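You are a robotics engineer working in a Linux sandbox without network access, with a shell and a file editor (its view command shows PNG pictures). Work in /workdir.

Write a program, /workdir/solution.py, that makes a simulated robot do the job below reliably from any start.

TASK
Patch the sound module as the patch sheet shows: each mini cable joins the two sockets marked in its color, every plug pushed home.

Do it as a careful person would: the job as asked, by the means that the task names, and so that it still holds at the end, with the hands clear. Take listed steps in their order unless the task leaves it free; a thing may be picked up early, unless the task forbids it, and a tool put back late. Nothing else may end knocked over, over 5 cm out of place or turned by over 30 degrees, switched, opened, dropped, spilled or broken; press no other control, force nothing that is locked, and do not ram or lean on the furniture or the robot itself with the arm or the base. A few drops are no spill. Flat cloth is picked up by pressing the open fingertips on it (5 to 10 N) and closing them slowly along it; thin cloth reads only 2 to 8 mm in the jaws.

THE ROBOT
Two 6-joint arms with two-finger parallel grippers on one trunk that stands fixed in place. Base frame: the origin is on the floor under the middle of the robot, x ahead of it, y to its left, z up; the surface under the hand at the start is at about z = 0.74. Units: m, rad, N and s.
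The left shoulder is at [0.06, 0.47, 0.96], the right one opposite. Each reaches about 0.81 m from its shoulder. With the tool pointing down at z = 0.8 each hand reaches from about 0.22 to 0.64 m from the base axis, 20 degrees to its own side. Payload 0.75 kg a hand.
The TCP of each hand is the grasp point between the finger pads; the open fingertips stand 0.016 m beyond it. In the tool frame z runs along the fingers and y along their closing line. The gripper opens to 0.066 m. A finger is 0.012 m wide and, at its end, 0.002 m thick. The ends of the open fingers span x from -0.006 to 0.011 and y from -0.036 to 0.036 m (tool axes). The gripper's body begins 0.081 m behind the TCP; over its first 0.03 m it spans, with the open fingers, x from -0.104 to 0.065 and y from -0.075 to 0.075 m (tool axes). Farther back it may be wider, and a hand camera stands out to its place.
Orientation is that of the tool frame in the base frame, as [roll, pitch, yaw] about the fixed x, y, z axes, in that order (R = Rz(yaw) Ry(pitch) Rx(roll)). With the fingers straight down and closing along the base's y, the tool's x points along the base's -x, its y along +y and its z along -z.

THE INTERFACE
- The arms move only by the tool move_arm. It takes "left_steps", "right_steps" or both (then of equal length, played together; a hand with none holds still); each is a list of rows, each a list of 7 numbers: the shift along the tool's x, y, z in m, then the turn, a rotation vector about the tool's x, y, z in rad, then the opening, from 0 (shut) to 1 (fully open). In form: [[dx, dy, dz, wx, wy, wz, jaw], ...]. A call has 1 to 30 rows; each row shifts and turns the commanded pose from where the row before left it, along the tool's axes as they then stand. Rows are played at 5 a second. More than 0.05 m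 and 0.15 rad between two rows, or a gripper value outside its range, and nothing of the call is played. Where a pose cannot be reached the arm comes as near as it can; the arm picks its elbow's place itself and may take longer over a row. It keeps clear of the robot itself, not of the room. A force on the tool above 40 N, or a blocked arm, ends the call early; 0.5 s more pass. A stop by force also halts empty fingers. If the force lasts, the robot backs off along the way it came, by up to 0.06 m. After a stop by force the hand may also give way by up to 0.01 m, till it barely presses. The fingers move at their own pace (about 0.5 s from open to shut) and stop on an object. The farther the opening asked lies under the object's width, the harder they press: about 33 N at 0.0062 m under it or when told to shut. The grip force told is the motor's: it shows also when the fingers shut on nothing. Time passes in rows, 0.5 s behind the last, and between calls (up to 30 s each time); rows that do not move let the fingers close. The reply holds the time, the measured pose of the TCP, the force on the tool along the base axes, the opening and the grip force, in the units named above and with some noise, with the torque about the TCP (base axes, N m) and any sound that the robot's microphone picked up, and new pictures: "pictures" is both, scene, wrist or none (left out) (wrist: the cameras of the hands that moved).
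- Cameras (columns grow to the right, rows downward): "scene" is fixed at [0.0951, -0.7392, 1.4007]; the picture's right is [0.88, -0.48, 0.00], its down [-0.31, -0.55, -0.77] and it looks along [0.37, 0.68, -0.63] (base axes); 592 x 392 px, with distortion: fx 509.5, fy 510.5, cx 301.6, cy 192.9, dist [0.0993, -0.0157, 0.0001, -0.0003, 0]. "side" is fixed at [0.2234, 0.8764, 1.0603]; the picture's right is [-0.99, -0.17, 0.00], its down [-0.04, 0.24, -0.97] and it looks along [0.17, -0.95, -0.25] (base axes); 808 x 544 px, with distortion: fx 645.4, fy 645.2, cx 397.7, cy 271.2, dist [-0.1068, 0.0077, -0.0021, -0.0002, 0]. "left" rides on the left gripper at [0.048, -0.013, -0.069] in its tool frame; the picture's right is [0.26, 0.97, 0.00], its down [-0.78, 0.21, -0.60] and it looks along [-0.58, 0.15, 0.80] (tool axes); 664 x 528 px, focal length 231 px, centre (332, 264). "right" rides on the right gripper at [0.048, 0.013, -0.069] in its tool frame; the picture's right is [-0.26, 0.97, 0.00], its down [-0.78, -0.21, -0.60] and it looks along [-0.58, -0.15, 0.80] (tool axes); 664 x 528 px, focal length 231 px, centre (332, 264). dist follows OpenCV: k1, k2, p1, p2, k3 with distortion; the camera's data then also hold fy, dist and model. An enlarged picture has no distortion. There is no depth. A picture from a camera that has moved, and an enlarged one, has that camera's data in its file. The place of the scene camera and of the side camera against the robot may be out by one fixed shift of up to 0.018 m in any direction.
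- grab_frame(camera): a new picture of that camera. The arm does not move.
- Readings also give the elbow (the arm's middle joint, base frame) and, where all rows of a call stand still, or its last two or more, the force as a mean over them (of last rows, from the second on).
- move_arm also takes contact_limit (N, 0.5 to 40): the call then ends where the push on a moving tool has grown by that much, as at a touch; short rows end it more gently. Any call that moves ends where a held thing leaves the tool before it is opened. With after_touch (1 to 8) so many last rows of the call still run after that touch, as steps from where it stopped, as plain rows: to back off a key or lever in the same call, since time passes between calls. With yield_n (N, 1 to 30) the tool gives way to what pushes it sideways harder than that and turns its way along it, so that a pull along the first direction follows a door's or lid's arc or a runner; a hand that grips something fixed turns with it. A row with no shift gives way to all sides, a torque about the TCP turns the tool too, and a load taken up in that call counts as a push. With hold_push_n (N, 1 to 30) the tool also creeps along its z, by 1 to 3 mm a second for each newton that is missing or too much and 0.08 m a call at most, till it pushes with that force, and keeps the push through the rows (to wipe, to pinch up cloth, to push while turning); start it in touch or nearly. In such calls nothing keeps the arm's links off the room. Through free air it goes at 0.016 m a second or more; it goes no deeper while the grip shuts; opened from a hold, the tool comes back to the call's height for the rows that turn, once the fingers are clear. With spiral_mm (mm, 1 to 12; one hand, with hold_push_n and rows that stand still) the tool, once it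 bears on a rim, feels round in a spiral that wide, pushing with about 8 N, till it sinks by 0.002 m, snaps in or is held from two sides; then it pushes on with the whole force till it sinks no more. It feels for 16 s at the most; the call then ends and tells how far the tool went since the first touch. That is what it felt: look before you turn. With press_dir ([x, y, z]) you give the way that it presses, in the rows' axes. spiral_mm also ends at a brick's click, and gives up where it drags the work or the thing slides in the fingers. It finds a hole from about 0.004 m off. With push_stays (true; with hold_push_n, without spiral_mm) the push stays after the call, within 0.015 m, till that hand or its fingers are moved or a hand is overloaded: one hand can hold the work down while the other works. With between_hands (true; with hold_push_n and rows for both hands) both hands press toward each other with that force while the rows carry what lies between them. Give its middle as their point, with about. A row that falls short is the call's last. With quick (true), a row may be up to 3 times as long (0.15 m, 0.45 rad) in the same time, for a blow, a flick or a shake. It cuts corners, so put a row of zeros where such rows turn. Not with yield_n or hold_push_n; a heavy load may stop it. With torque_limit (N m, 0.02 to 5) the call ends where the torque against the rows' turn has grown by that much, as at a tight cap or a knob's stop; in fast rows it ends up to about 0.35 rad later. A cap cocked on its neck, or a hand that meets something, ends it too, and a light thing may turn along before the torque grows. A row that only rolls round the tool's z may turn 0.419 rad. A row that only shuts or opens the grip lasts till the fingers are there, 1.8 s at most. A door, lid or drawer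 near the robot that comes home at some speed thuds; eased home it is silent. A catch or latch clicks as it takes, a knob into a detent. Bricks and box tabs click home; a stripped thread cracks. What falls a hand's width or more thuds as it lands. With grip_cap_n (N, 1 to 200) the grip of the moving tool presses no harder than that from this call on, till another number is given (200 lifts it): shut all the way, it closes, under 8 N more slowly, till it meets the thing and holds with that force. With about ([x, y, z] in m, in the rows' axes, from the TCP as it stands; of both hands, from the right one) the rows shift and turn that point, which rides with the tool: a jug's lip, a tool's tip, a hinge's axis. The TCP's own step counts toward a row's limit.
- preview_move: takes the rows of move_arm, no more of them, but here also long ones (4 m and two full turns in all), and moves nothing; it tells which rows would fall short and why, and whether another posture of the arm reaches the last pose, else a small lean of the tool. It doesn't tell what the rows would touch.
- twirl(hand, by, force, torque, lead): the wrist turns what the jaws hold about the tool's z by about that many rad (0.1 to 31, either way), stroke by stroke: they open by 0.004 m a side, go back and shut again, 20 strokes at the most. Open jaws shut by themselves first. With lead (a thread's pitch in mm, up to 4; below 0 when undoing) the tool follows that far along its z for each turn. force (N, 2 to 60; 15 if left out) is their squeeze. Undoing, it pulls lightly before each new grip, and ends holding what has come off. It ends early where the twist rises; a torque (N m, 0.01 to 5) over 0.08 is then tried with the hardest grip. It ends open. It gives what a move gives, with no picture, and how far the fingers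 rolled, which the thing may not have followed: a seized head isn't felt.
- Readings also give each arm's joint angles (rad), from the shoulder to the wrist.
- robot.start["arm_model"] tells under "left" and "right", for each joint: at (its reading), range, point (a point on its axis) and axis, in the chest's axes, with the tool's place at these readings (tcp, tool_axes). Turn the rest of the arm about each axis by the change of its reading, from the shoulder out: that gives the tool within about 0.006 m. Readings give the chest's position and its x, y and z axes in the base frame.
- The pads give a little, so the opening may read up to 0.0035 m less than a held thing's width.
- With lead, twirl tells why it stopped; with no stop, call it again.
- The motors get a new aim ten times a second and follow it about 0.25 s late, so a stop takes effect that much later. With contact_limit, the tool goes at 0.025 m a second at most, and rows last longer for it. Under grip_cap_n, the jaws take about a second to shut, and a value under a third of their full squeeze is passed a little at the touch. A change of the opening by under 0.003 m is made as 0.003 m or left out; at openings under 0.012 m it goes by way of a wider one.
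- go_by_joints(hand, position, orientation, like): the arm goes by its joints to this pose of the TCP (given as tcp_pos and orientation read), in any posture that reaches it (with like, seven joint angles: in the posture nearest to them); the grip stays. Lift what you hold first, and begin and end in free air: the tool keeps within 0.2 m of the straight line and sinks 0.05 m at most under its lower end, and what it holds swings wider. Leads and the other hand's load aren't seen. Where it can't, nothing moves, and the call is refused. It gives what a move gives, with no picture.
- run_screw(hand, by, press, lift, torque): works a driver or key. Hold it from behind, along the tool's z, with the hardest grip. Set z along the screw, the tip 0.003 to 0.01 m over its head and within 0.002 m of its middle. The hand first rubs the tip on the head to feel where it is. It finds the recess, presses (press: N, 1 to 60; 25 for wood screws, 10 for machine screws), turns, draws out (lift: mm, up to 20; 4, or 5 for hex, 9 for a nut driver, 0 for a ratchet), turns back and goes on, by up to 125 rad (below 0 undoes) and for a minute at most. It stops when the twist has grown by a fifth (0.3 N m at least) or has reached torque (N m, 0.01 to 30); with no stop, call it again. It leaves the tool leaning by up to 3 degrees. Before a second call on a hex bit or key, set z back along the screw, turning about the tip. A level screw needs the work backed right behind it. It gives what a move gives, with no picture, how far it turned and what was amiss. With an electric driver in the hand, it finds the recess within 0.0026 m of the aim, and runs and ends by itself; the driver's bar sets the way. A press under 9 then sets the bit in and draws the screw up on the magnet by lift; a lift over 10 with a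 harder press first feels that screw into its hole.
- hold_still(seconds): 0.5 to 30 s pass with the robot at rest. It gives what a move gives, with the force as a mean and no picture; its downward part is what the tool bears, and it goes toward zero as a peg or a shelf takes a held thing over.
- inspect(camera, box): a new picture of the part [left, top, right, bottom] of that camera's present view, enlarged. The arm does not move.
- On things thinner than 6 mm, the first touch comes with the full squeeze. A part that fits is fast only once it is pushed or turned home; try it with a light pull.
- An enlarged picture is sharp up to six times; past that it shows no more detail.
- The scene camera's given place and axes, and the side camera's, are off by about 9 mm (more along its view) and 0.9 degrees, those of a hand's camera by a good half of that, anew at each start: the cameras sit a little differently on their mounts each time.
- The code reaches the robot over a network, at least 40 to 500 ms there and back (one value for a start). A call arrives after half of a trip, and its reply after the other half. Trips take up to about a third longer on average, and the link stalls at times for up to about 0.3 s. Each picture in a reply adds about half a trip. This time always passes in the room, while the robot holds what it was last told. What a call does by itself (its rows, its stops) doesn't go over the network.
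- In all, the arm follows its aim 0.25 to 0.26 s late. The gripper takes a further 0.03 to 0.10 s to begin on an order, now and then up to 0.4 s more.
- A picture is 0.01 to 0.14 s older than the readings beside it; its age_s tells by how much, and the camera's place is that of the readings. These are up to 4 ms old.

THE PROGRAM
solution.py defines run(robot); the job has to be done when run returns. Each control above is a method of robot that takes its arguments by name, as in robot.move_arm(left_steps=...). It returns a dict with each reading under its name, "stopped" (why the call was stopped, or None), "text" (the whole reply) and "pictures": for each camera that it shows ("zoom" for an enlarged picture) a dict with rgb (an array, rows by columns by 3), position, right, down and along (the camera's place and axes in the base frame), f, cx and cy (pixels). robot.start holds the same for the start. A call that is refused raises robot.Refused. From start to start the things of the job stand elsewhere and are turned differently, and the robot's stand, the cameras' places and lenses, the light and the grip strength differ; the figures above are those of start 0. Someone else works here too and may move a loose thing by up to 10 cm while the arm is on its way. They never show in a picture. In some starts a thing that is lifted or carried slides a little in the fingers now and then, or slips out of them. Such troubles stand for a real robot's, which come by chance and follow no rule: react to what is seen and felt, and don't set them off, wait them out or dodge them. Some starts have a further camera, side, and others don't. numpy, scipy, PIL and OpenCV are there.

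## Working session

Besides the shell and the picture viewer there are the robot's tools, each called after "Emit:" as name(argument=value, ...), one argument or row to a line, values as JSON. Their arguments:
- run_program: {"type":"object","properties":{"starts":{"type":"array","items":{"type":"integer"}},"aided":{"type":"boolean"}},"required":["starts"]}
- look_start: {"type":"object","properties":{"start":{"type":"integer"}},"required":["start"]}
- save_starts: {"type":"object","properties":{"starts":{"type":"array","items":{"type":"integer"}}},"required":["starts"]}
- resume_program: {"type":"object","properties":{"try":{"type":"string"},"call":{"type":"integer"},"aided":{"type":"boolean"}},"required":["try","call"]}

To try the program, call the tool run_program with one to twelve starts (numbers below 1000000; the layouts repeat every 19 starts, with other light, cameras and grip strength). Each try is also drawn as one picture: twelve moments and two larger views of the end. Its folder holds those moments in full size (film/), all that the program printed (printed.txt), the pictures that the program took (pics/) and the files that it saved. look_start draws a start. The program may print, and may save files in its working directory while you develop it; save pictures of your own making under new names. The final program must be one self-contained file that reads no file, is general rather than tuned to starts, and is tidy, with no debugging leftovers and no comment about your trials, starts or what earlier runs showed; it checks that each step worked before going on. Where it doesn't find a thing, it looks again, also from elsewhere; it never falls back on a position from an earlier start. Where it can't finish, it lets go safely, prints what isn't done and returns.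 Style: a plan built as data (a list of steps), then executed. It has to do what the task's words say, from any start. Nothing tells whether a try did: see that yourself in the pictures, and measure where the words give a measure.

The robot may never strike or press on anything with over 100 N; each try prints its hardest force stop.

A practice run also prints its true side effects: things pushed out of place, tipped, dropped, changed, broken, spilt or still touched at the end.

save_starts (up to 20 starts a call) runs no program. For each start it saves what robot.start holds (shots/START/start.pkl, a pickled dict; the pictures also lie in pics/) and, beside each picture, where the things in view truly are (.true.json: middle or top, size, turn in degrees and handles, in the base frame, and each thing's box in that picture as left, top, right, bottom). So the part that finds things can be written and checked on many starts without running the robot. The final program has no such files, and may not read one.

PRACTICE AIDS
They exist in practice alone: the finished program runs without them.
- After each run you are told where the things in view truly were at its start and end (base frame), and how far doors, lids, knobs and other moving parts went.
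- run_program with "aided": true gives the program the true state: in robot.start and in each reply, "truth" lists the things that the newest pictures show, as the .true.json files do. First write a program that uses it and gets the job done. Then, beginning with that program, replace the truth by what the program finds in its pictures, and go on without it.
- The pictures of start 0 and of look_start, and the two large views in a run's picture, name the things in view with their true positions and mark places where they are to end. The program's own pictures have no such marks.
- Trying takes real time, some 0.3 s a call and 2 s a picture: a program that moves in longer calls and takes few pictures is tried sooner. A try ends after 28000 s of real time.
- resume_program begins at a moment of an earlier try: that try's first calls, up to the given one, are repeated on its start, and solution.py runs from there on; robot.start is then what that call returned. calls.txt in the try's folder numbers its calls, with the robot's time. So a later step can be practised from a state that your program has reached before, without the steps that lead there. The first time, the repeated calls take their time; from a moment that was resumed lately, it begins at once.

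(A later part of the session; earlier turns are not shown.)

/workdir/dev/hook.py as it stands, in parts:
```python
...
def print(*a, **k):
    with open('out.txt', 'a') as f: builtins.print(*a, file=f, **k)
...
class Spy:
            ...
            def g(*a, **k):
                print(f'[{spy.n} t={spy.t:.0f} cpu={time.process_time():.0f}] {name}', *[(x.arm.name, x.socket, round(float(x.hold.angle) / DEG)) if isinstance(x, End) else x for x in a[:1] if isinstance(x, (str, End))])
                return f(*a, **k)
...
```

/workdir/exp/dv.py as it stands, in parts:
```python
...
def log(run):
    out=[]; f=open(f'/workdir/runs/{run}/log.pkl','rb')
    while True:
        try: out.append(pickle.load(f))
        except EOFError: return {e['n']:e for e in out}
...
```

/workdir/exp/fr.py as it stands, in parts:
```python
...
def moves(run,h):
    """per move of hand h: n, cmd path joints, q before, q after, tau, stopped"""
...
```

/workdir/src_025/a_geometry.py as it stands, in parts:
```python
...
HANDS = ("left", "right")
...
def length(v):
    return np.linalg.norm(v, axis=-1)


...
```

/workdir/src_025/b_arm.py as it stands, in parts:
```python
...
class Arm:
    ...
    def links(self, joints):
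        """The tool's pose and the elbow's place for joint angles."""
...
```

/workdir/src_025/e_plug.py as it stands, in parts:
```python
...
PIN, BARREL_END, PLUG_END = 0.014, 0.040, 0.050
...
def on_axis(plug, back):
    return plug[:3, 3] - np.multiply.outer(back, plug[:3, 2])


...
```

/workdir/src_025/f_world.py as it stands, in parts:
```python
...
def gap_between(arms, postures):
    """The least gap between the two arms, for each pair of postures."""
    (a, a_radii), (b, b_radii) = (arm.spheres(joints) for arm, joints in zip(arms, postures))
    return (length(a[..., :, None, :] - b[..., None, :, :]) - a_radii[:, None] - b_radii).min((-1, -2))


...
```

```bash
cd /workdir; cat > exp/lg.sh <<'E'
#!/bin/bash
cut -c1-${W:-130} /workdir/runs/$1/out.txt | grep -v -E "^   grip|aim \[|home \[|STOPPED" | awk '/peck/{getline n; print "PECK ->" n; next} /^   pin/{next} {print}'
E
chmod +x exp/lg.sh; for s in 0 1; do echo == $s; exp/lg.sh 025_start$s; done
```

```text
== 0
[8 t=8 cpu=3] pick green
   pick [1.91, inf, 0.52, inf] left [0.473 0.232 0.742] 90.0 0.027
   shut 0.0095 [ 6.  -3.5 -3.3]
[23 t=27 cpu=3] take_hanging
   approach -10 20 0.033 [ 1.28  0.1   1.59 -0.77  0.91  0.65] [0.4   0.02  0.973] [ 0. -0. -1.]
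   approach -30 -10 0.045 [ 0.98  0.05  1.61 -0.43  0.62  1.04] [ 0.44  -0.014  1.025] [-0.05  0.21 -0.98]
   not seen 0.025
   not seen 0.025
   not seen 0.025
   not seen 0.06
   not seen 0.11
green: the green plug is not where it was expected
[45 t=55 cpu=5] recover green
[47 t=56 cpu=5] take_hanging
   approach -10 20 0.033 [ 1.28  0.1   1.59 -0.77  0.91  0.65] [0.4   0.02  0.973] [ 0. -0. -1.]
   approach -10 -10 0.047 [ 0.62  0.18  1.68  1.14  0.69 -0.47] [0.427 0.015 0.996] [-0.41  0.42 -0.81]
   not seen 0.025
green: the green plug does not keep still
[72 t=80 cpu=7] recover green
[74 t=81 cpu=7] take_hanging
   approach 40 20 0.033 [ 0.7   0.05  1.65  0.72  0.82 -1.46] [0.4   0.02  0.973] [ 0. -0. -1.]
   approach 20 -10 0.048 [ 0.53  0.65  0.93  1.11  1.49 -0.46] [0.383 0.024 1.01 ] [-0.67  0.09 -0.73]
green: the green plug does not keep still
[97 t=103 cpu=8] recover green
[99 t=104 cpu=8] take_hanging
   approach 10 -30 0.051 [ 0.57  0.16  1.55  0.93  1.02 -0.68] [0.4   0.02  0.973] [ 0. -0. -1.]
   approach 20 0 0.054 [ 0.53  0.47  1.15  1.07  1.36 -0.6 ] [0.38  0.013 1.023] [-0.67  0.16 -0.72]
green: the green plug does not keep still
[122 t=122 cpu=9] recover green
[124 t=123 cpu=9] finish
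[124 t=123 cpu=9] lay_down
Not done: the green cable is not patched.
Not done: the yellow cable is not patched.
Not done: the red cable is not patched.
Not done: the purple cable is not patched.
Not done: the blue cable is not patched.
Not done: the orange cable is not patched.
== 1
[8 t=9 cpu=2] pick green
   pick [4.6, 8.69, 0.68, 5.72] left [0.333 0.117 0.734] 90.0 0.027
   shut 0.0095 [ 0.2 -1.2 -3. ]
[21 t=27 cpu=3] take_hanging
   approach -10 20 0.033 [ 1.45 -0.04  1.76 -0.81  0.91  0.71] [0.313 0.02  0.973] [ 0. -0. -1.]
   approach -10 30 0.048 [ 1.42  0.09  1.71 -0.96  0.75  0.86] [0.295 0.057 0.995] [-0.09  0.19 -0.98]
   not seen 0.025
   shut 0.0088 [-0.4 -4.3 -0.6]
[38 t=45 cpu=4] take_hanging
   stretched [0.013 0.01  0.273] 0.0105 [-0.1  0.2  6.4] [-0.6 -1.5 -5.7]
   approach 40 20 0.035 [-1.29  0.03  1.77  0.77  0.71 -1.52] [ 0.329 -0.012  0.977] [ 0. -0. -1.]
   not seen 0.025
   shut 0.0095 [-0.9 -0.5  2.3]
[56 t=72 cpu=5] plug_in ('right', (1, 2), 48)
   panel [-0.5  2.7 -9.2] 343 0.88
green: the green plug has shifted in the right hand
[63 t=87 cpu=5] recover green
[69 t=92 cpu=6] take_hanging
   stretched [-0.002 -0.02   0.268] 0.0082 [ 0.6 -0.4  4.7] [ 0.4 -1.3 -3.6]
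   approach 0 30 0.055 [ 1.37 -0.02  1.88 -0.95  0.71  0.61] [0.309 0.001 0.978] [ 0. -0. -1.]
   shut 0.0095 [-2.9 -4.6  0.8]
[85 t=114 cpu=6] plug_in ('right', (1, 2), 48)
   panel [  3.2  -5.  -11.1] 242 0.92
    try [-0.5 -0.   0. ]
PECK ->   pin [ 0.2  0.1 -3.7] [-0.1 -0.7] 156 0.83 [-2.8 -1.4  5.1]
   HEARD 105 heard: snap
   push 30 None True [ -8.1 -11.2   3.6]
[108 t=140 cpu=8] plug_in ('left', (1, 1), 48)
   panel [  0.1 -13.1   7.4] 330 0.87
green: the green plug has shifted in the left hand
[116 t=149 cpu=9] recover green
[120 t=153 cpu=9] unplug ('right', (1, 2), 48)
   panel [  2.1  -2.2 -10. ] 328 0.9
   shut 0.0099 [ 0.5  2.1 -0.3]
green: the green plug does not come out
[134 t=169 cpu=10] recover green
[138 t=172 cpu=10] unplug ('right', (1, 2), 48)
   panel [ -5.4 -10.9 -10.5] 264 0.86
   shut 0.0095 [ 5.4  6.4 -1.5]
   HEARD 149 heard: pop
[151 t=183 cpu=11] take_hanging
   stretched [ 0.023 -0.003  0.266] 0.0048 [-1.1 -1.3  1.7] [-1.3 -1.9 -1.2]
   approach 10 30 0.048 [-0.9   0.    1.86 -0.77  0.49  0.3 ] [ 0.33  -0.022  0.975] [ 0. -0. -1.]
   shut 0.0095 [-1.6  2.1  0.6]
[169 t=208 cpu=12] plug_in ('right', (1, 2), 48)
   panel [ -5.6 -14.5 -10.5] 224 0.89
    try [-0.5 -0.   0. ]
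PECK ->   pin [ 1.1 -0.1 -2.4] [ 0.3 -1.9] 157 0.86 [-0.5 -1.5  3.7]
      eased
   HEARD 185 heard: snap
   push 30 None True [-5.3 -7.8  3.6]
[188 t=232 cpu=13] plug_in ('left', (1, 1), 48)
   panel [ -8.9 -23.6   6.3] 230 0.84
    try [-0.5  0.1  0. ]
PECK ->   pin [-2.3  1.3 -0.9] [ 7.1 -2.4] 148 0.77 [-2.9  7.5  8.9]
      eased
    try [-0.5  0.1  0. ]
PECK ->   pin [-0.3 -0.1 -3.3] [1.4 1. ] 154 0.75 [-1.6  5.9  4.8]
   HEARD 221 heard: snap
   push 30 None True [ 4.1  2.2 19.2]
[224 t=264 cpu=16] pick yellow
   pick [0.37, inf, 0.39, inf] left [0.298 0.301 0.741] 90.0 0.027
   shut 0.0095 [ 3.1 -1.4 -2.4]
[239 t=284 cpu=18] take_hanging
   approach -10 20 0.033 [ 1.45 -0.04  1.76 -0.81  0.91  0.71] [0.313 0.02  0.973] [ 0. -0. -1.]
   approach 0 -20 0.042 [ 0.86 -0.03  1.81  0.69  0.67 -0.44] [0.316 0.005 0.985] [-0.04  0.   -1.  ]
   shut 0.0095 [1.7 2.2 2.6]
[254 t=302 cpu=19] take_hanging
   stretched [-0.002  0.008  0.273] 0.0105 [ 0.2 -2.   5.3] [-0.9 -3.6 -5.2]
   approach 40 20 0.035 [-1.33  0.01  1.78  0.77  0.72 -1.51] [ 0.31  -0.013  0.982] [ 0. -0. -1.]
   shut 0.0075 [-0.2  4.   0.4]
[270 t=326 cpu=19] plug_in ('right', (1, 3), 48)
   panel [ 41.8  -7.2 -10.2] 214 0.51
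yellow: the module has moved
[273 t=336 cpu=20] recover yellow
[277 t=338 cpu=20] finish
[277 t=338 cpu=20] lay_down
Not done: the yellow cable is not patched.
Not done: the red cable is not patched.
Not done: the purple cable is not patched.
Not done: the blue cable is not patched.
Not done: the orange cable is not patched.
```

```bash
cd /workdir; for s in 2 3; do echo == $s; exp/lg.sh 025_start$s; done; cat exp/t10.py
```

```text
== 2
[8 t=9 cpu=2] pick green
   pick [1.15, inf, 0.37, inf] left [0.288 0.28  0.742] 90.0 0.027
   shut 0.0095 [ 2.7 -1.2 -3. ]
[21 t=32 cpu=3] take_hanging
   approach -10 20 0.033 [ 1.4  -0.01  1.72 -0.8   0.91  0.7 ] [0.336 0.02  0.973] [ 0. -0. -1.]
   approach -30 -20 0.036 [ 1.14  0.01  1.77 -0.47  0.64  1.08] [ 0.351 -0.007  0.971] [-0.04 -0.06 -1.  ]
   shut 0.0076 [-1.9 -1.7  0.5]
[36 t=54 cpu=4] take_hanging
   stretched [0.004 0.024 0.221] 0.0103 [0.8 2.3 2.4] [ 0.   0.1 -3.7]
   approach 40 20 0.041 [-1.26  0.03  1.86  0.85  0.66 -1.62] [0.343 0.006 0.952] [ 0. -0. -1.]
   not seen 0.025
   not seen 0.06
   not seen 0.025
   shut 0.0099 [-1.2  2.  -0.6]
[58 t=92 cpu=5] plug_in ('right', (1, 2), 48)
   panel [ 6.7 -5.1 -6. ] 244 0.89
green: the green plug has shifted in the right hand
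[63 t=103 cpu=6] recover green
[69 t=110 cpu=6] take_hanging
   stretched [-0.001 -0.023  0.216] 0.0 [0.1 0.5 0.8] [ 1.7 -0.6 -1.8]
   approach 0 30 0.053 [ 1.31  0.02  1.91 -1.02  0.66  0.7 ] [ 0.337 -0.007  0.954] [ 0. -0. -1.]
   not seen 0.025
   not seen 0.06
   shut 0.0091 [-1.6 -4.4  0.3]
[89 t=141 cpu=7] plug_in ('right', (1, 2), 48)
   panel [ 4.8 -2.7 -6.7] 280 0.82
    try [-0.4 -0.2  0. ]
PECK ->   pin [-0.1  1.5 -0.9] [ 0.5 -0.5] 123 0.76 [-2.6 -5.8  6.7]
      eased
    try [-0.4 -0.2  0. ]
PECK ->   pin [-0.3 -0.1 -1.2] [-3.3 -4.6] 123 0.76 [-0.4 -1.7  6.4]
      eased
   HEARD 117 heard: snap
   push 30 None True [ 0.4 -1.4  1.1]
[120 t=182 cpu=10] plug_in ('left', (1, 1), 48)
   panel [ 4.4  7.4 -5.7] 324 0.87
    try [-0.5 -0.   0. ]
PECK ->   pin [-0.   0.2 -1.4] [-0.1  1.7] 123 0.75 [-0.3  0.9  7.2]
      eased
   HEARD 133 heard: snap
   push 30 None True [-8.   7.2  6.2]
[136 t=204 cpu=11] pick yellow
   pick [0.35, inf, 0.35, inf] left [0.327 0.449 0.745] 90.0 0.027
   shut 0.0095 [-0.8 -0.7 -3.8]
[151 t=228 cpu=12] take_hanging
   approach -10 20 0.033 [ 1.4  -0.01  1.72 -0.8   0.91  0.7 ] [0.336 0.02  0.973] [ 0. -0. -1.]
   approach -10 30 0.048 [ 1.36  0.17  1.62 -0.92  0.97  0.65] [0.346 0.001 0.971] [-0.02 -0.07 -1.  ]
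   shut 0.0087 [-1.6 -2.2 -0.1]
[164 t=246 cpu=13] take_hanging
yellow: a move ended early (stopped in row 14 (right hand): the force on the tool passed its limit at 40 N (the readings are from 
[167 t=256 cpu=13] recover yellow
[171 t=259 cpu=14] take_hanging
   HEARD 173 heard: thud, thud
yellow: the yellow cable slipped out of the right hand
[173 t=264 cpu=14] recover yellow
[177 t=268 cpu=14] take_hanging
   approach 0 -20 0.033 [ 0.82 -0.1   1.82  0.65  0.72 -0.43] [0.336 0.02  0.973] [ 0. -0. -1.]
   approach 50 10 0.033 [ 0.93  0.1   1.39  0.38  1.17 -1.23] [ 0.304 -0.009  1.016] [ 0.22 -0.21 -0.95]
   shut 0.0095 [-0.6 -1.1  0.3]
[193 t=296 cpu=15] take_hanging
   stretched [-0.007  0.015  0.275] 0.0103 [ 0.5 -1.3  4.1] [-1.8 -3.5 -4.5]
   approach -30 30 0.053 [-0.64  0.36  1.36 -0.97  1.31  0.91] [ 0.328 -0.009  0.977] [ 0. -0. -1.]
yellow: the left hand cannot go straight there
[216 t=329 cpu=16] recover yellow
[218 t=331 cpu=16] finish
[218 t=331 cpu=16] lay_down
   HEARD 221 heard: thud
Not done: the yellow cable is not patched.
Not done: the red cable is not patched.
Not done: the purple cable is not patched.
Not done: the blue cable is not patched.
Not done: the orange cable is not patched.
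== 3
[8 t=8 cpu=3] pick green
   pick [0.79, inf, 3.54, inf] left [0.474 0.265 0.735] 90.0 0.027
   shut 0.0095 [ 5.6 -2.6 -3.3]
[23 t=27 cpu=3] take_hanging
   approach 0 20 0.033 [ 1.12  0.08  1.6  -0.6   0.73  0.35] [0.44  0.02  0.973] [ 0. -0. -1.]
   approach -30 -20 0.047 [ 0.94  0.15  1.38 -0.14  0.66  0.86] [0.444 0.032 1.063] [-0.08  0.18 -0.98]
   shut 0.0083 [-4.2 -6.5  0.7]
[37 t=46 cpu=4] take_hanging
   stretched [0.005 0.019 0.262] 0.0104 [ 0.1 -1.4  7.1] [-2.9 -0.7 -7.4]
   approach -20 20 0.039 [-0.6   0.35  1.33 -0.83  1.02  0.78] [ 0.443 -0.004  0.975] [ 0. -0. -1.]
   shut 0.0091 [-1.1  1.5  0.9]
[53 t=68 cpu=5] plug_in ('right', (1, 2), 48)
   panel [-12.1  12.   -2.9] 286 0.9
    try [-0.4 -0.2  0. ]
PECK ->   pin [-0.2 -0.1 -1.3] [-0.7  0.1] 154 0.8 [-3.1 -4.3  4.5]
      eased
   HEARD 65 heard: snap
   push 30 None True [5.9 4.7 5.2]
[68 t=88 cpu=6] plug_in ('left', (1, 1), 48)
   panel [-7.  -4.5  2.8] 214 0.83
    try [-0.5 -0.1  0. ]
PECK ->   pin [-1.4  0.1 -1.7] [-0.2  0.8] 120 0.76 [-1.3  1.1  4. ]
      eased
   HEARD 85 heard: snap
   push 30 None True [-5.4  3.2  5.3]
[88 t=107 cpu=7] pick yellow
   pick [0.36, inf, 0.36, inf] left [0.339 0.412 0.743] 90.0 0.027
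   shut 0.0095 [ 2.6 -1.7 -3.2]
[103 t=126 cpu=8] take_hanging
   approach 0 20 0.033 [ 1.12  0.08  1.6  -0.6   0.73  0.35] [0.44  0.02  0.973] [ 0. -0. -1.]
   approach 0 -20 0.038 [ 0.72  0.28  1.36  0.52  0.78 -0.22] [0.46  0.015 0.987] [-0.05 -0.03 -1.  ]
   shut 0.0096 [-6.4 -4.8  0.5]
[117 t=144 cpu=9] take_hanging
yellow: a move ended early (stopped in row 17 (left hand): the force on the tool passed its limit at 41 N (the readings are from a
[119 t=148 cpu=10] recover yellow
[123 t=150 cpu=10] take_hanging
yellow: the yellow cable slipped out of the left hand
[125 t=154 cpu=10] recover yellow
[129 t=157 cpu=10] take_hanging
   approach -10 30 0.051 [-0.54  0.24  1.45 -0.91  1.02  0.63] [ 0.44  -0.02   0.973] [ 0. -0. -1.]
   not seen 0.07
   not seen 0.06
   not seen 0.11
   approach 0 20 0.033 [-0.71  0.1   1.24 -0.46  1.02  0.13] [ 0.44  -0.02   1.073] [ 0. -0. -1.]
   approach 20 0 0.048 [-1.18  0.37  1.43  1.67  0.96 -0.5 ] [0.536 0.008 1.126] [ 0.8   0.55 -0.22]
   not seen 0.025
   not seen 0.06
   not seen 0.11
yellow: the yellow plug is not where it was expected
[147 t=181 cpu=11] recover yellow
[149 t=181 cpu=12] take_hanging
   approach 0 -20 0.033 [-1.12  0.08  1.6   0.6   0.73 -0.35] [ 0.44  -0.02   0.973] [ 0. -0. -1.]
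   not seen 0.07
   not seen 0.06
   not seen 0.11
   approach 0 20 0.033 [-0.71  0.1   1.24 -0.46  1.02  0.13] [ 0.44  -0.02   1.073] [ 0. -0. -1.]
   not seen 0.07
   not seen 0.06
   approach -30 -10 0.039 [-1.15  0.31  1.44  1.55  0.86 -0.16] [0.535 0.008 1.124] [ 0.8   0.52 -0.28]
   not seen 0.025
   not seen 0.06
yellow: the left hand cannot go straight there
[170 t=206 cpu=13] recover yellow
[172 t=207 cpu=13] finish
[172 t=207 cpu=13] lay_down
Not done: the yellow cable is not patched.
Not done: the red cable is not patched.
Not done: the purple cable is not patched.
Not done: the blue cable is not patched.
Not done: the orange cable is not patched.
from dv import *
ims=[]
for arg in sys.argv[2:]:
    run,ns=arg.split(':'); S=shots(run)
    for n,e,f in S:
        if str(n) in ns.split(','):
            a,p=seen(e,f); im=cv2.imread(f); text(im,f'{run[-6:]} {n} {a.name}'); ims.append(im)
k=int(sys.argv[1]); mont(ims,k,1860//k)
```

```bash
cd /workdir; grep -n -A14 "117 t=144" runs/025_start3/out.txt | cut -c1-260 | head -5; grep -B14 "117 t=144" runs/025_start3/out.txt | cut -c1-160; grep -B12 -A4 "164 t=246" runs/025_start2/out.txt | cut -c1-200; cat exp/fr.py; cd exp; python3 t10.py 4 025_start3:108,110,112,114,115,116,117,118,119,120,121,122,123 025_start2:160,161,162,163,164,165,166,167,168,169,170,171
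```

```text
88:[117 t=144 cpu=9] take_hanging
89-   grip 0.92 [  2.7  -5.1 -24.5] [89.2 33. ]
90-   STOPPED 119 stopped in row 17 (left hand): the force on the tool passed its limit at 41 N (the readings are from after the stop); the commanded pose is now the measured one
91-yellow: a move ended early (stopped in row 17 (left hand): the force on the tool passed its limit at 41 N (the readings are from after the stop); the commanded pose is now the measured one)
92-[119 t=148 cpu=10] recover yellow
   home [-1.2 -3.9 56.2] 0.0 [-0.97  0.22  0.07] False [ 0.1 -0.7  2. ]
   home [-1.4 -2.5 22. ] 0.0 [-0.97  0.22  0.08] False [ 1.2 -0.1  1.9]
   home [1.4 0.7 1.8] 0.0 [-0.97  0.22  0.04] False [-2.8  0.8  2. ]
   home [-2.3 -0.8 -1.2] 0.0 [-0.97  0.23  0.02] False [ 0.5 -0.3  3.8]
   shut 0.0095 [ 2.6 -1.7 -3.2]
[103 t=126 cpu=8] take_hanging
   grip 0.76 [  3.   -6.2 -23.3] [  94.9 -170.7]
   approach 0 20 0.033 [ 1.12  0.08  1.6  -0.6   0.73  0.35] [0.44  0.02  0.973] [ 0. -0. -1.]
   approach 0 -20 0.038 [ 0.72  0.28  1.36  0.52  0.78 -0.22] [0.46  0.015 0.987] [-0.05 -0.03 -1.  ]
   home [ 1.   3.8 68.3] 2.3 [-0.   -0.03 -1.  ] False [-5.4 -4.5 -2. ]
   home [ 2.5  0.6 19.8] 3.3 [ 0.   -0.01 -1.  ] False [-5.4 -4.4 -1.4]
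   home [-0.7 -0.3  0.2] 0.1 [-0.04 -0.05 -1.  ] False [-4.1 -4.7 -1.7]
   shut 0.0096 [-6.4 -4.8  0.5]
   grip 0.97 [  0.9   1.8 -33.9] [47.1 -9.3]
[117 t=144 cpu=9] take_hanging
   home [-0.7  0.7 -1.7] 0.0 [-0.99 -0.13  0.01] False [-1.2  0.1 10.8]
   home [3.7 0.4 0.7] 0.0 [-0.99 -0.13  0.03] False [-1.  -0.6 -4. ]
   shut 0.0095 [-0.8 -0.7 -3.8]
[151 t=228 cpu=12] take_hanging
   grip 0.55 [  4.6  -6.6 -30.5] [ 108.9 -175.2]
   approach -10 20 0.033 [ 1.4  -0.01  1.72 -0.8   0.91  0.7 ] [0.336 0.02  0.973] [ 0. -0. -1.]
   approach -10 30 0.048 [ 1.36  0.17  1.62 -0.92  0.97  0.65] [0.346 0.001 0.971] [-0.02 -0.07 -1.  ]
   home [-0.7 -3.2 68.8] 2.7 [-0.06 -0.09 -0.99] False [-1.3 -4.4 -2.7]
   home [-2.  -1.3 20.3] 2.5 [-0.06 -0.09 -0.99] False [-2.3 -5.4 -0.6]
   home [-1.3 -0.9  0.5] 3.8 [-0.08 -0.09 -0.99] False [-1.9 -5.6 -0.4]
   shut 0.0087 [-1.6 -2.2 -0.1]
   grip 0.81 [  1.8   2.6 -32.4] [50.3  7.7]
[164 t=246 cpu=13] take_hanging
   grip 0.97 [  4.   -8.1 -30.7] [  92.5 -162. ]
   STOPPED 167 stopped in row 14 (right hand): the force on the tool passed its limit at 40 N (the readings are from after the stop); the commanded pose is now the measured one
yellow: a move ended early (stopped in row 14 (right hand): the force on the tool passed its limit at 40 N (the readings are from after the stop); the commanded pose is now the measured one)
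[167 t=256 cpu=13] recover yellow
from dv import *
import re
def vec(t,k):
    m=re.search(k+r': (\[[^\]]*\])',t); return np.array(json.loads(m.group(1))) if m else None
def jac(a, q):
    T = a.links(q)[0]; U = a.links(q + 1e-6 * np.eye(6))[0]
    return np.c_[U[:, :3, 3] - T[:3, 3], rotation_vector(U @ inverse(T))].T / 1e-6
def moves(run,h):
    """per move of hand h: n, cmd path joints, q before, q after, tau, stopped"""
    st=pickle.load(open(f'/workdir/runs/{run}/start.pkl','rb')); a=Arm(h,st); C=a.pose.copy(); out=[]
    for n,e in sorted(log(run).items()):
        if e['name']!='move_arm' or h+'_steps' not in e['kw']: continue
        t=e['text']; q0=a.joints; path=[a.solve(C)[0]]
        for r in e['kw'][h+'_steps']: C=C@frame(rotation(r[3:6]),r[:3]); path.append(a.solve(C)[0])
        a.pose=frame(Rotation.from_euler('xyz',vec(t,h+'_orientation')).as_matrix(),vec(t,h+'_tcp_pos')); a.joints=a.solve(a.pose)[0]
        w=np.r_[vec(t,h+'_wrist_force'),vec(t,h+'_moment')]; stop='stopped in' in t
        out.append(dict(n=n,path=np.array(path),q0=q0,q=a.joints,raw=vec(t,h+'_joint angles'),tau=jac(a,a.joints).T@w,w=w,stop=stop,arm=a))
        if stop: C=a.pose.copy()
    return out
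if __name__=='__main__':
    np.set_printoptions(precision=1, suppress=True, linewidth=200)
    I=lambda v:' '.join(f'{x:4.0f}' for x in np.clip(v*1e3,-999,999))
    L=log(sys.argv[1])
    for m in moves(sys.argv[1],sys.argv[2]):
        if int(sys.argv[3])<=m['n']<=int(sys.argv[4]):
            print(f"{m['n']:3d} {len(m['path'])-1:2d} dcmd",I(m['path'][-1]-m['path'][0]),'| dq',I(m['q']-m['q0']),'| cmd-q',I(m['path'][-1]-m['q']),'| belief',I([a for a in L.get(m['n']+1,L[m['n']])['arms'] if a['name']==sys.argv[2]][0]['lead']),'| tau/K',I(-m['tau']/JOINT_STIFFNESS)[:14],'STOP' if m['stop'] else '')
```

View /workdir/v/a.png

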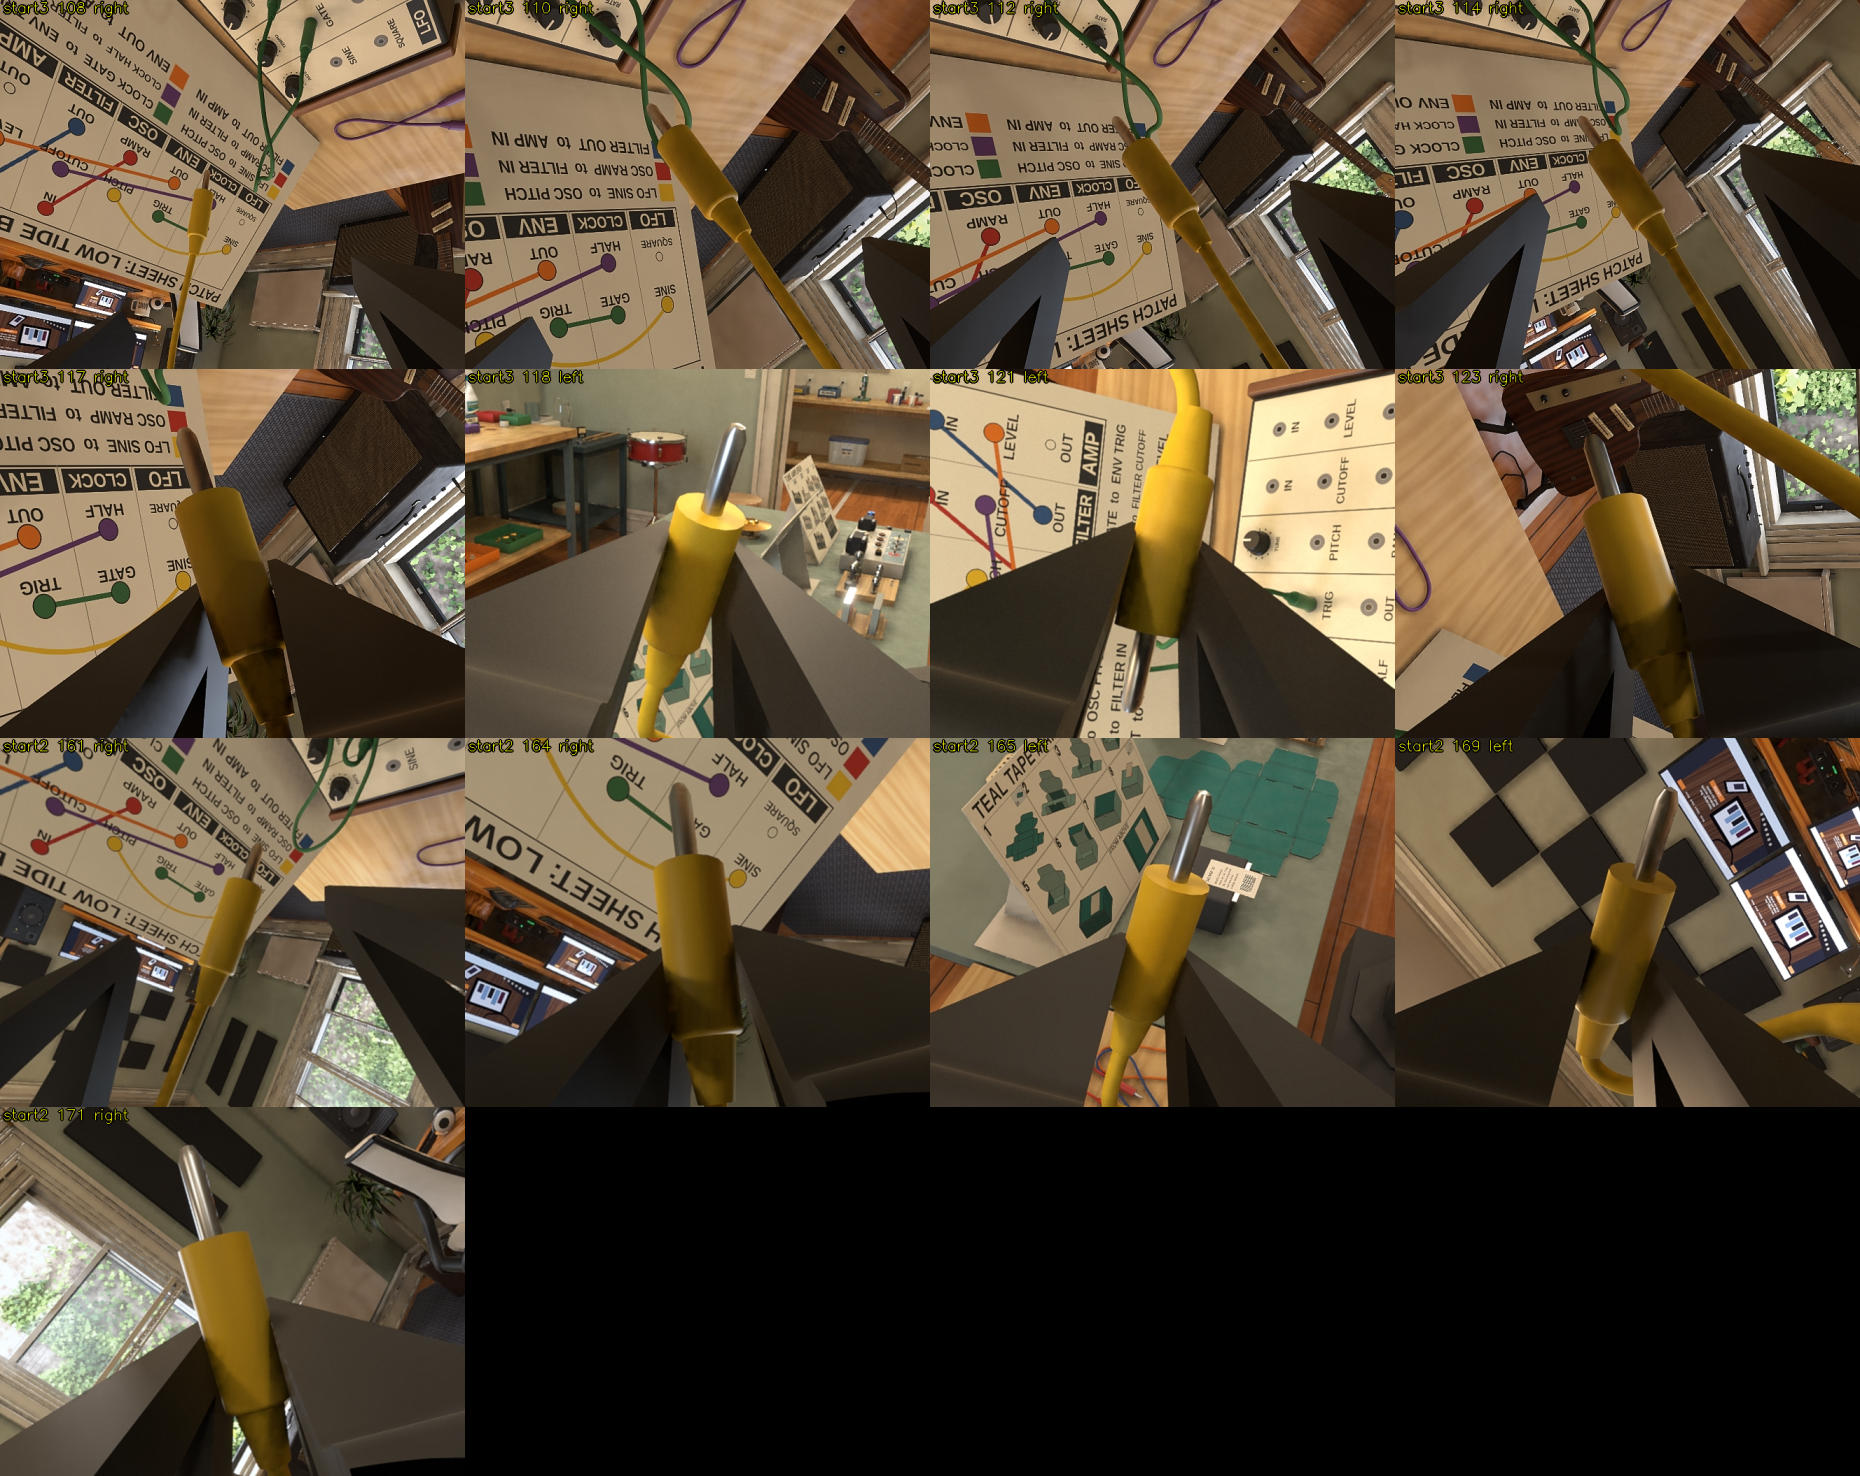

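```bash
cd /workdir/exp; cat > sw.py <<'E'
from fr import *
np.set_printoptions(precision=2, suppress=True, linewidth=200)
for arg in sys.argv[1:]:
    run,n=arg.split(':'); n=int(n); L=log(run); e=L[n]
    M={h:[m for m in moves(run,h) if m['n']==n] for h in HANDS}
    print(run,n)
    A={a['name']:a for a in e['arms']}
    k=len(M['left'][0]['path'])
    for i in range(0,k,2):
        s=''; ends=[]; qs=[]
        for h in HANDS:
            m=M[h][0]; a=m['arm']; q=m['path'][i]; T=a.links(q)[0]; g=T@A[h]['grip']['plug']; ends.append(on_axis(g,PLUG_END)); qs.append(q)
            s+=f" {h[0]} q{q} p{T[:3,3]} leave{-g[:3,2]}"
        print(i,s,'span %.3f gap %.3f'%(length(ends[0]-ends[1]),gap_between([M[h][0]['arm'] for h in HANDS],qs)))
E
python3 sw.py 025_start3:119 025_start2:167 025_start3:39; ls ../runs/025_start3/film
```

```text
025_start3 119
0  l q[-0.7   0.14  1.25 -1.54  0.52 -1.45] p[0.43 0.03 1.34] leave[ 0.28 -0.09 -0.96] r q[ 0.77  0.35  1.16  0.45  0.84 -0.1 ] p[ 0.45 -0.01  1.11] leave[ 0.19 -0.17  0.97] span 0.195 gap 0.099
2  l q[-0.7   0.1   1.29 -1.52  0.52 -1.45] p[0.42 0.03 1.33] leave[ 0.3  -0.07 -0.95] r q[ 0.77  0.34  1.17  0.46  0.83 -0.09] p[ 0.45 -0.01  1.12] leave[ 0.21 -0.19  0.96] span 0.192 gap 0.105
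4  l q[-0.7   0.01  1.4  -1.44  0.55 -1.42] p[0.4  0.05 1.32] leave[ 0.35  0.01 -0.94] r q[ 0.77  0.34  1.18  0.52  0.82 -0.04] p[ 0.44 -0.    1.12] leave[ 0.27 -0.25  0.93] span 0.184 gap 0.105
6  l q[-0.71 -0.05  1.52 -1.29  0.56 -1.44] p[0.38 0.06 1.28] leave[ 0.38  0.15 -0.91] r q[0.76 0.33 1.18 0.6  0.8  0.03] p[0.44 0.   1.13] leave[ 0.34 -0.35  0.87] span 0.141 gap 0.074
8  l q[-0.72 -0.1   1.63 -1.08  0.56 -1.47] p[0.37 0.07 1.23] leave[ 0.43  0.32 -0.84] r q[0.76 0.32 1.19 0.69 0.79 0.13] p[0.43 0.01 1.14] leave[ 0.43 -0.46  0.78] span 0.099 gap 0.054
10  l q[-0.75 -0.14  1.74 -0.82  0.55 -1.53] p[0.36 0.08 1.18] leave[ 0.49  0.49 -0.72] r q[0.76 0.31 1.19 0.81 0.76 0.23] p[0.43 0.01 1.16] leave[ 0.51 -0.57  0.65] span 0.093 gap 0.035
12  l q[-0.78 -0.17  1.84 -0.52  0.53 -1.63] p[0.36 0.1  1.13] leave[ 0.54  0.63 -0.55] r q[0.75 0.3  1.19 0.92 0.74 0.34] p[0.42 0.02 1.18] leave[ 0.57 -0.67  0.48] span 0.133 gap 0.070
14  l q[-0.82 -0.18  1.92 -0.19  0.52 -1.78] p[0.36 0.12 1.09] leave[ 0.59  0.73 -0.36] r q[0.75 0.29 1.19 1.04 0.72 0.45] p[0.42 0.02 1.2 ] leave[ 0.6  -0.74  0.31] span 0.182 gap 0.095
16  l q[-0.86 -0.14  1.97  0.09  0.53 -1.92] p[0.36 0.14 1.05] leave[ 0.6   0.78 -0.18] r q[0.75 0.28 1.2  1.13 0.71 0.53] p[0.42 0.02 1.22] leave[ 0.61 -0.78  0.16] span 0.229 gap 0.114
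18  l q[-0.9  -0.13  2.    0.33  0.55 -2.04] p[0.36 0.15 1.03] leave[ 0.62  0.78 -0.03] r q[0.75 0.28 1.2  1.2  0.69 0.61] p[0.42 0.02 1.23] leave[ 0.6  -0.8   0.03] span 0.258 gap 0.128
20  l q[-0.92 -0.12  2.02  0.47  0.57 -2.11] p[0.36 0.15 1.02] leave[0.62 0.78 0.07] r q[0.75 0.27 1.2  1.25 0.68 0.65] p[0.42 0.02 1.24] leave[ 0.59 -0.8  -0.05] span 0.272 gap 0.135
22  l q[-0.92 -0.11  2.02  0.52  0.57 -2.14] p[0.37 0.15 1.02] leave[0.62 0.77 0.1 ] r q[0.74 0.27 1.2  1.27 0.68 0.67] p[0.42 0.02 1.24] leave[ 0.59 -0.81 -0.08] span 0.277 gap 0.137
025_start2 167
0  l q[-1.15  0.25  1.42  1.02  1.09 -2.57] p[0.41 0.07 1.11] leave[0.41 0.89 0.22] r q[ 1.23 -0.01  1.77 -1.7   0.77  0.08] p[ 0.36 -0.05  1.2 ] leave[-0.92  0.4   0.01] span 0.176 gap 0.046
2  l q[-1.15  0.25  1.43  1.05  1.09 -2.57] p[0.41 0.07 1.1 ] leave[0.41 0.88 0.25] r q[ 1.23 -0.01  1.77 -1.72  0.77  0.07] p[ 0.36 -0.05  1.2 ] leave[-0.92  0.4  -0.02] span 0.179 gap 0.045
4  l q[-1.16  0.26  1.46  1.14  1.1  -2.56] p[0.41 0.07 1.1 ] leave[0.41 0.85 0.34] r q[ 1.22 -0.02  1.76 -1.76  0.76  0.03] p[ 0.36 -0.05  1.21] leave[-0.92  0.39 -0.09] span 0.188 gap 0.042
6  l q[-1.18  0.28  1.51  1.27  1.12 -2.56] p[0.41 0.07 1.09] leave[0.4  0.78 0.48] r q[ 1.21 -0.03  1.75 -1.83  0.75 -0.04] p[ 0.36 -0.05  1.23] leave[-0.91  0.37 -0.21] span 0.202 gap 0.045
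8  l q[-1.2   0.3   1.57  1.43  1.13 -2.55] p[0.41 0.06 1.09] leave[0.37 0.68 0.63] r q[ 1.2  -0.04  1.74 -1.91  0.73 -0.14] p[ 0.36 -0.05  1.25] leave[-0.88  0.33 -0.35] span 0.211 gap 0.057
10  l q[-1.23  0.33  1.65  1.62  1.15 -2.55] p[0.4  0.05 1.08] leave[0.32 0.54 0.78] r q[ 1.19 -0.05  1.71 -1.99  0.7  -0.25] p[ 0.36 -0.05  1.27] leave[-0.82  0.28 -0.5 ] span 0.218 gap 0.064
12  l q[-1.26  0.35  1.72  1.81  1.17 -2.54] p[0.39 0.04 1.08] leave[0.24 0.39 0.89] r q[ 1.18 -0.05  1.68 -2.07  0.66 -0.38] p[ 0.35 -0.05  1.29] leave[-0.73  0.22 -0.64] span 0.225 gap 0.072
14  l q[-1.28  0.38  1.78  1.99  1.19 -2.53] p[0.37 0.02 1.07] leave[0.15 0.24 0.96] r q[ 1.16 -0.02  1.64 -2.14  0.62 -0.5 ] p[ 0.36 -0.03  1.3 ] leave[-0.65  0.14 -0.75] span 0.222 gap 0.084
16  l q[-1.3   0.4   1.84  2.14  1.2  -2.52] p[0.35 0.   1.06] leave[0.07 0.12 0.99] r q[ 1.15 -0.    1.59 -2.18  0.58 -0.61] p[ 0.36 -0.03  1.31] leave[-0.56  0.06 -0.82] span 0.231 gap 0.087
18  l q[-1.32  0.41  1.88  2.24  1.21 -2.52] p[ 0.33 -0.01  1.05] leave[0.   0.04 1.  ] r q[ 1.14  0.01  1.54 -2.21  0.55 -0.7 ] p[ 0.36 -0.02  1.33] leave[-0.49  0.01 -0.87] span 0.250 gap 0.104
20  l q[-1.33  0.42  1.9   2.3   1.21 -2.51] p[ 0.32 -0.01  1.05] leave[-0.03  0.01  1.  ] r q[ 1.14  0.03  1.5  -2.21  0.53 -0.76] p[ 0.36 -0.02  1.34] leave[-0.46 -0.02 -0.89] span 0.264 gap 0.116
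025_start3 39
0  l q[-0.68  0.11  1.3  -1.6   0.52 -1.38] p[0.43 0.04 1.33] leave[ 0.28 -0.05 -0.96] r q[0.92 0.28 1.03 0.   0.91 0.75] p[ 0.42 -0.    1.19] leave[ 0.24 -0.45  0.86] span 0.127 gap 0.049
2  l q[-0.69  0.11  1.31 -1.61  0.53 -1.33] p[0.43 0.04 1.33] leave[ 0.31 -0.04 -0.95] r q[0.92 0.25 1.07 0.02 0.89 0.77] p[ 0.41 -0.    1.19] leave[ 0.25 -0.46  0.85] span 0.124 gap 0.049
4  l q[-0.69  0.13  1.33 -1.64  0.54 -1.18] p[0.43 0.03 1.31] leave[ 0.41  0.01 -0.91] r q[0.91 0.19 1.18 0.06 0.84 0.82] p[ 0.4  -0.02  1.19] leave[ 0.28 -0.52  0.81] span 0.118 gap 0.043
6  l q[-0.69  0.15  1.35 -1.69  0.56 -0.94] p[0.43 0.02 1.29] leave[ 0.55  0.07 -0.83] r q[0.89 0.12 1.26 0.12 0.8  0.88] p[ 0.39 -0.03  1.19] leave[ 0.32 -0.6   0.73] span 0.105 gap 0.032
8  l q[-0.7   0.17  1.39 -1.74  0.58 -0.65] p[0.43 0.02 1.27] leave[ 0.7   0.14 -0.7 ] r q[0.88 0.07 1.32 0.22 0.75 0.96] p[ 0.38 -0.03  1.2 ] leave[ 0.36 -0.7   0.62] span 0.095 gap 0.020
10  l q[-0.7   0.2   1.42 -1.8   0.6  -0.33] p[0.44 0.01 1.24] leave[ 0.83  0.2  -0.52] r q[0.86 0.02 1.37 0.32 0.72 1.03] p[ 0.38 -0.04  1.22] leave[ 0.39 -0.78  0.49] span 0.093 gap 0.032
12  l q[-0.71  0.22  1.46 -1.86  0.62 -0.01] p[0.44 0.   1.22] leave[ 0.92  0.24 -0.31] r q[ 0.84 -0.01  1.4   0.42  0.69  1.11] p[ 0.37 -0.05  1.23] leave[ 0.4  -0.85  0.34] span 0.099 gap 0.059
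14  l q[-0.71  0.25  1.49 -1.92  0.63  0.26] p[ 0.44 -0.    1.2 ] leave[ 0.96  0.26 -0.12] r q[ 0.82 -0.03  1.41  0.51  0.67  1.17] p[ 0.37 -0.05  1.24] leave[ 0.4  -0.89  0.21] span 0.109 gap 0.058
16  l q[-0.71  0.26  1.51 -1.95  0.65  0.46] p[ 0.44 -0.    1.18] leave[0.96 0.26 0.03] r q[ 0.81 -0.04  1.41  0.57  0.66  1.22] p[ 0.37 -0.05  1.25] leave[ 0.39 -0.91  0.12] span 0.121 gap 0.068
18  l q[-0.72  0.27  1.52 -1.97  0.65  0.56] p[ 0.44 -0.01  1.18] leave[0.96 0.27 0.11] r q[ 0.8  -0.04  1.4   0.6   0.65  1.25] p[ 0.37 -0.05  1.26] leave[ 0.38 -0.92  0.06] span 0.131 gap 0.071
00_0s.png
01_19s.png
02_36s.png
03_58s.png
04_78s.png
05_92s.png
06_110s.png
07_125s.png
08_150s.png
09_181s.png
10_202s.png
11_227s.png
```

```bash
cd /workdir; sed -n 8,75p runs/025_start0/out.txt | cut -c1-110; cd exp; python3 t10.py 6 025_start0:$(seq -s, 26 72)
```

```text
   shut 0.0095 [ 6.  -3.5 -3.3]
[23 t=27 cpu=3] take_hanging
   grip 0.93 [  3.6  -4.9 -26.3] [104.2 172.3]
   approach -10 20 0.033 [ 1.28  0.1   1.59 -0.77  0.91  0.65] [0.4   0.02  0.973] [ 0. -0. -1.]
   approach -30 -10 0.045 [ 0.98  0.05  1.61 -0.43  0.62  1.04] [ 0.44  -0.014  1.025] [-0.05  0.21 -0.98]
   not seen 0.025
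   home [31.2 11.3 41.1] 0.3 [-0.05  0.22 -0.97] False [3.3 5.  1.7]
   home [12.3  8.9 27.3] 8.0 [-0.19  0.18 -0.97] False [-0.7  0.5  1.7]
   not seen 0.025
   home [31.2 35.2 39.5] 16.2 [-0.58  0.63 -0.52] False [-1.8 -3.9  2.4]
   not seen 0.025
   not seen 0.06
   not seen 0.11
green: the green plug is not where it was expected
[45 t=55 cpu=5] recover green
   grip 0.82 [  3.4  -4.7 -26.3] [106.2 176.8]
[47 t=56 cpu=5] take_hanging
   grip 0.86 [  3.5  -4.6 -26.4] [106.1 176.3]
   approach -10 20 0.033 [ 1.28  0.1   1.59 -0.77  0.91  0.65] [0.4   0.02  0.973] [ 0. -0. -1.]
   approach -10 -10 0.047 [ 0.62  0.18  1.68  1.14  0.69 -0.47] [0.427 0.015 0.996] [-0.41  0.42 -0.81]
   not seen 0.025
   home [21.5 41.9 61.3] 3.3 [-0.46  0.56 -0.69] False [-0.6  0.1  2.1]
   home [ 3.5  7.  37.5] 5.6 [-0.55  0.42 -0.72] False [-4.3 -3.8 -1. ]
   home [-14.8  -0.8   8.2] 0.2 [-0.57  0.45 -0.69] False [-4.3 -4.1 -1.1]
   home [-15.2  -3.3   5.6] 1.5 [-0.56  0.46 -0.68] False [-4.3 -3.9 -0.5]
   home [-16.8  -2.7   4.9] 0.8 [-0.59  0.44 -0.68] False [-5.1 -5.4 -1.5]
   home [-18.3  -2.9   4.5] 0.3 [-0.59  0.45 -0.66] False [-5.1 -5.4 -2.4]
   home [-20.4  -2.    1.8] 10.2 [-0.46  0.57 -0.68] False [-6.1 -5.1 -2.3]
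   home [-22.1  -6.6  -4. ] 10.0 [-0.28  0.63 -0.73] False [7.4 5.9 0.2]
   home [-21.4  -8.7  -8.5] 9.0 [-0.11  0.66 -0.74] False [ 6.3  4.4 -0.1]
green: the green plug does not keep still
[72 t=80 cpu=7] recover green
   grip 0.86 [  3.5  -4.8 -26.3] [106.6 177.6]
[74 t=81 cpu=7] take_hanging
   grip 0.86 [  3.4  -4.7 -26.4] [106.3 177.3]
   approach 40 20 0.033 [ 0.7   0.05  1.65  0.72  0.82 -1.46] [0.4   0.02  0.973] [ 0. -0. -1.]
   approach 20 -10 0.048 [ 0.53  0.65  0.93  1.11  1.49 -0.46] [0.383 0.024 1.01 ] [-0.67  0.09 -0.73]
   home [ 2.  14.7 53. ] 14.4 [-0.51  0.29 -0.81] False [-7.4 -4.  -2.3]
   home [ 1.1 -6.6 32.7] 14.6 [-0.46  0.53 -0.72] False [6.5 3.7 0.3]
   home [-5.  -2.   0.1] 2.0 [-0.48  0.5  -0.72] False [ 6.3  3.6 -0.1]
   home [-4.6  1.3 -1.1] 1.7 [-0.48  0.51 -0.72] False [-4.5 -3.2  0.2]
   home [-4.5 -0.2 -0.7] 2.3 [-0.47  0.49 -0.73] False [-4.9 -4.   0.1]
   home [-4.7 -0.5 -0.5] 2.3 [-0.47  0.49 -0.73] False [-5.2 -2.9 -0.4]
   home [-6.1 -1.  -0.4] 2.6 [-0.46  0.48 -0.75] False [-5.  -3.1 -0.2]
   home [-6.4 -2.2 -0.7] 1.9 [-0.43  0.48 -0.76] False [-5.4 -4.1  0.6]
   home [-6.9 -3.3 -0.5] 1.9 [-0.42  0.48 -0.77] False [-5.4 -3.7  0. ]
green: the green plug does not keep still
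[97 t=103 cpu=8] recover green
   grip 0.82 [  3.4  -4.6 -26.5] [104.9 175.3]
[99 t=104 cpu=8] take_hanging
   grip 0.82 [  3.4  -4.9 -26.2] [106.6 178.3]
   approach 10 -30 0.051 [ 0.57  0.16  1.55  0.93  1.02 -0.68] [0.4   0.02  0.973] [ 0. -0. -1.]
   approach 20 0 0.054 [ 0.53  0.47  1.15  1.07  1.36 -0.6 ] [0.38  0.013 1.023] [-0.67  0.16 -0.72]
   home [-0.9  4.3 71.4] 3.1 [-0.68  0.11 -0.72] False [-6.7 -3.5 -2.3]
   home [-0.1 -1.5 22.7] 5.2 [-0.64  0.25 -0.73] False [-3.9 -2.5 -0.3]
   home [-3.6 -1.2  7.1] 1.3 [-0.66  0.23 -0.72] False [6.8 4.5 1.2]
   home [-7.1  1.4 -0.7] 3.5 [-0.68  0.2  -0.71] False [-5.3 -4.7 -1.2]
   home [-8.6 -1.7  0.1] 0.9 [-0.63  0.22 -0.74] False [-6.7 -4.6 -1.6]
   home [-9.  -3.8  1.1] 1.3 [-0.63  0.22 -0.75] False [-6.8 -4.2 -0.8]
   home [-9.3 -4.2  1. ] 4.0 [-0.65  0.17 -0.74] False [-7.4 -4.9 -1.2]
   home [-9.3 -3.9  1.9] 3.5 [-0.65  0.18 -0.74] False [-8.3 -5.3 -2.4]
   home [-9.8 -3.5  2.9] 4.8 [-0.66  0.15 -0.73] False [-8.9 -5.8 -2.4]
green: the green plug does not keep still
[122 t=122 cpu=9] recover green
   grip 0.79 [  3.4  -4.6 -26.3] [105.9 176.9]
[124 t=123 cpu=9] finish
[124 t=123 cpu=9] lay_down
Not done: the green cable is not patched.
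```

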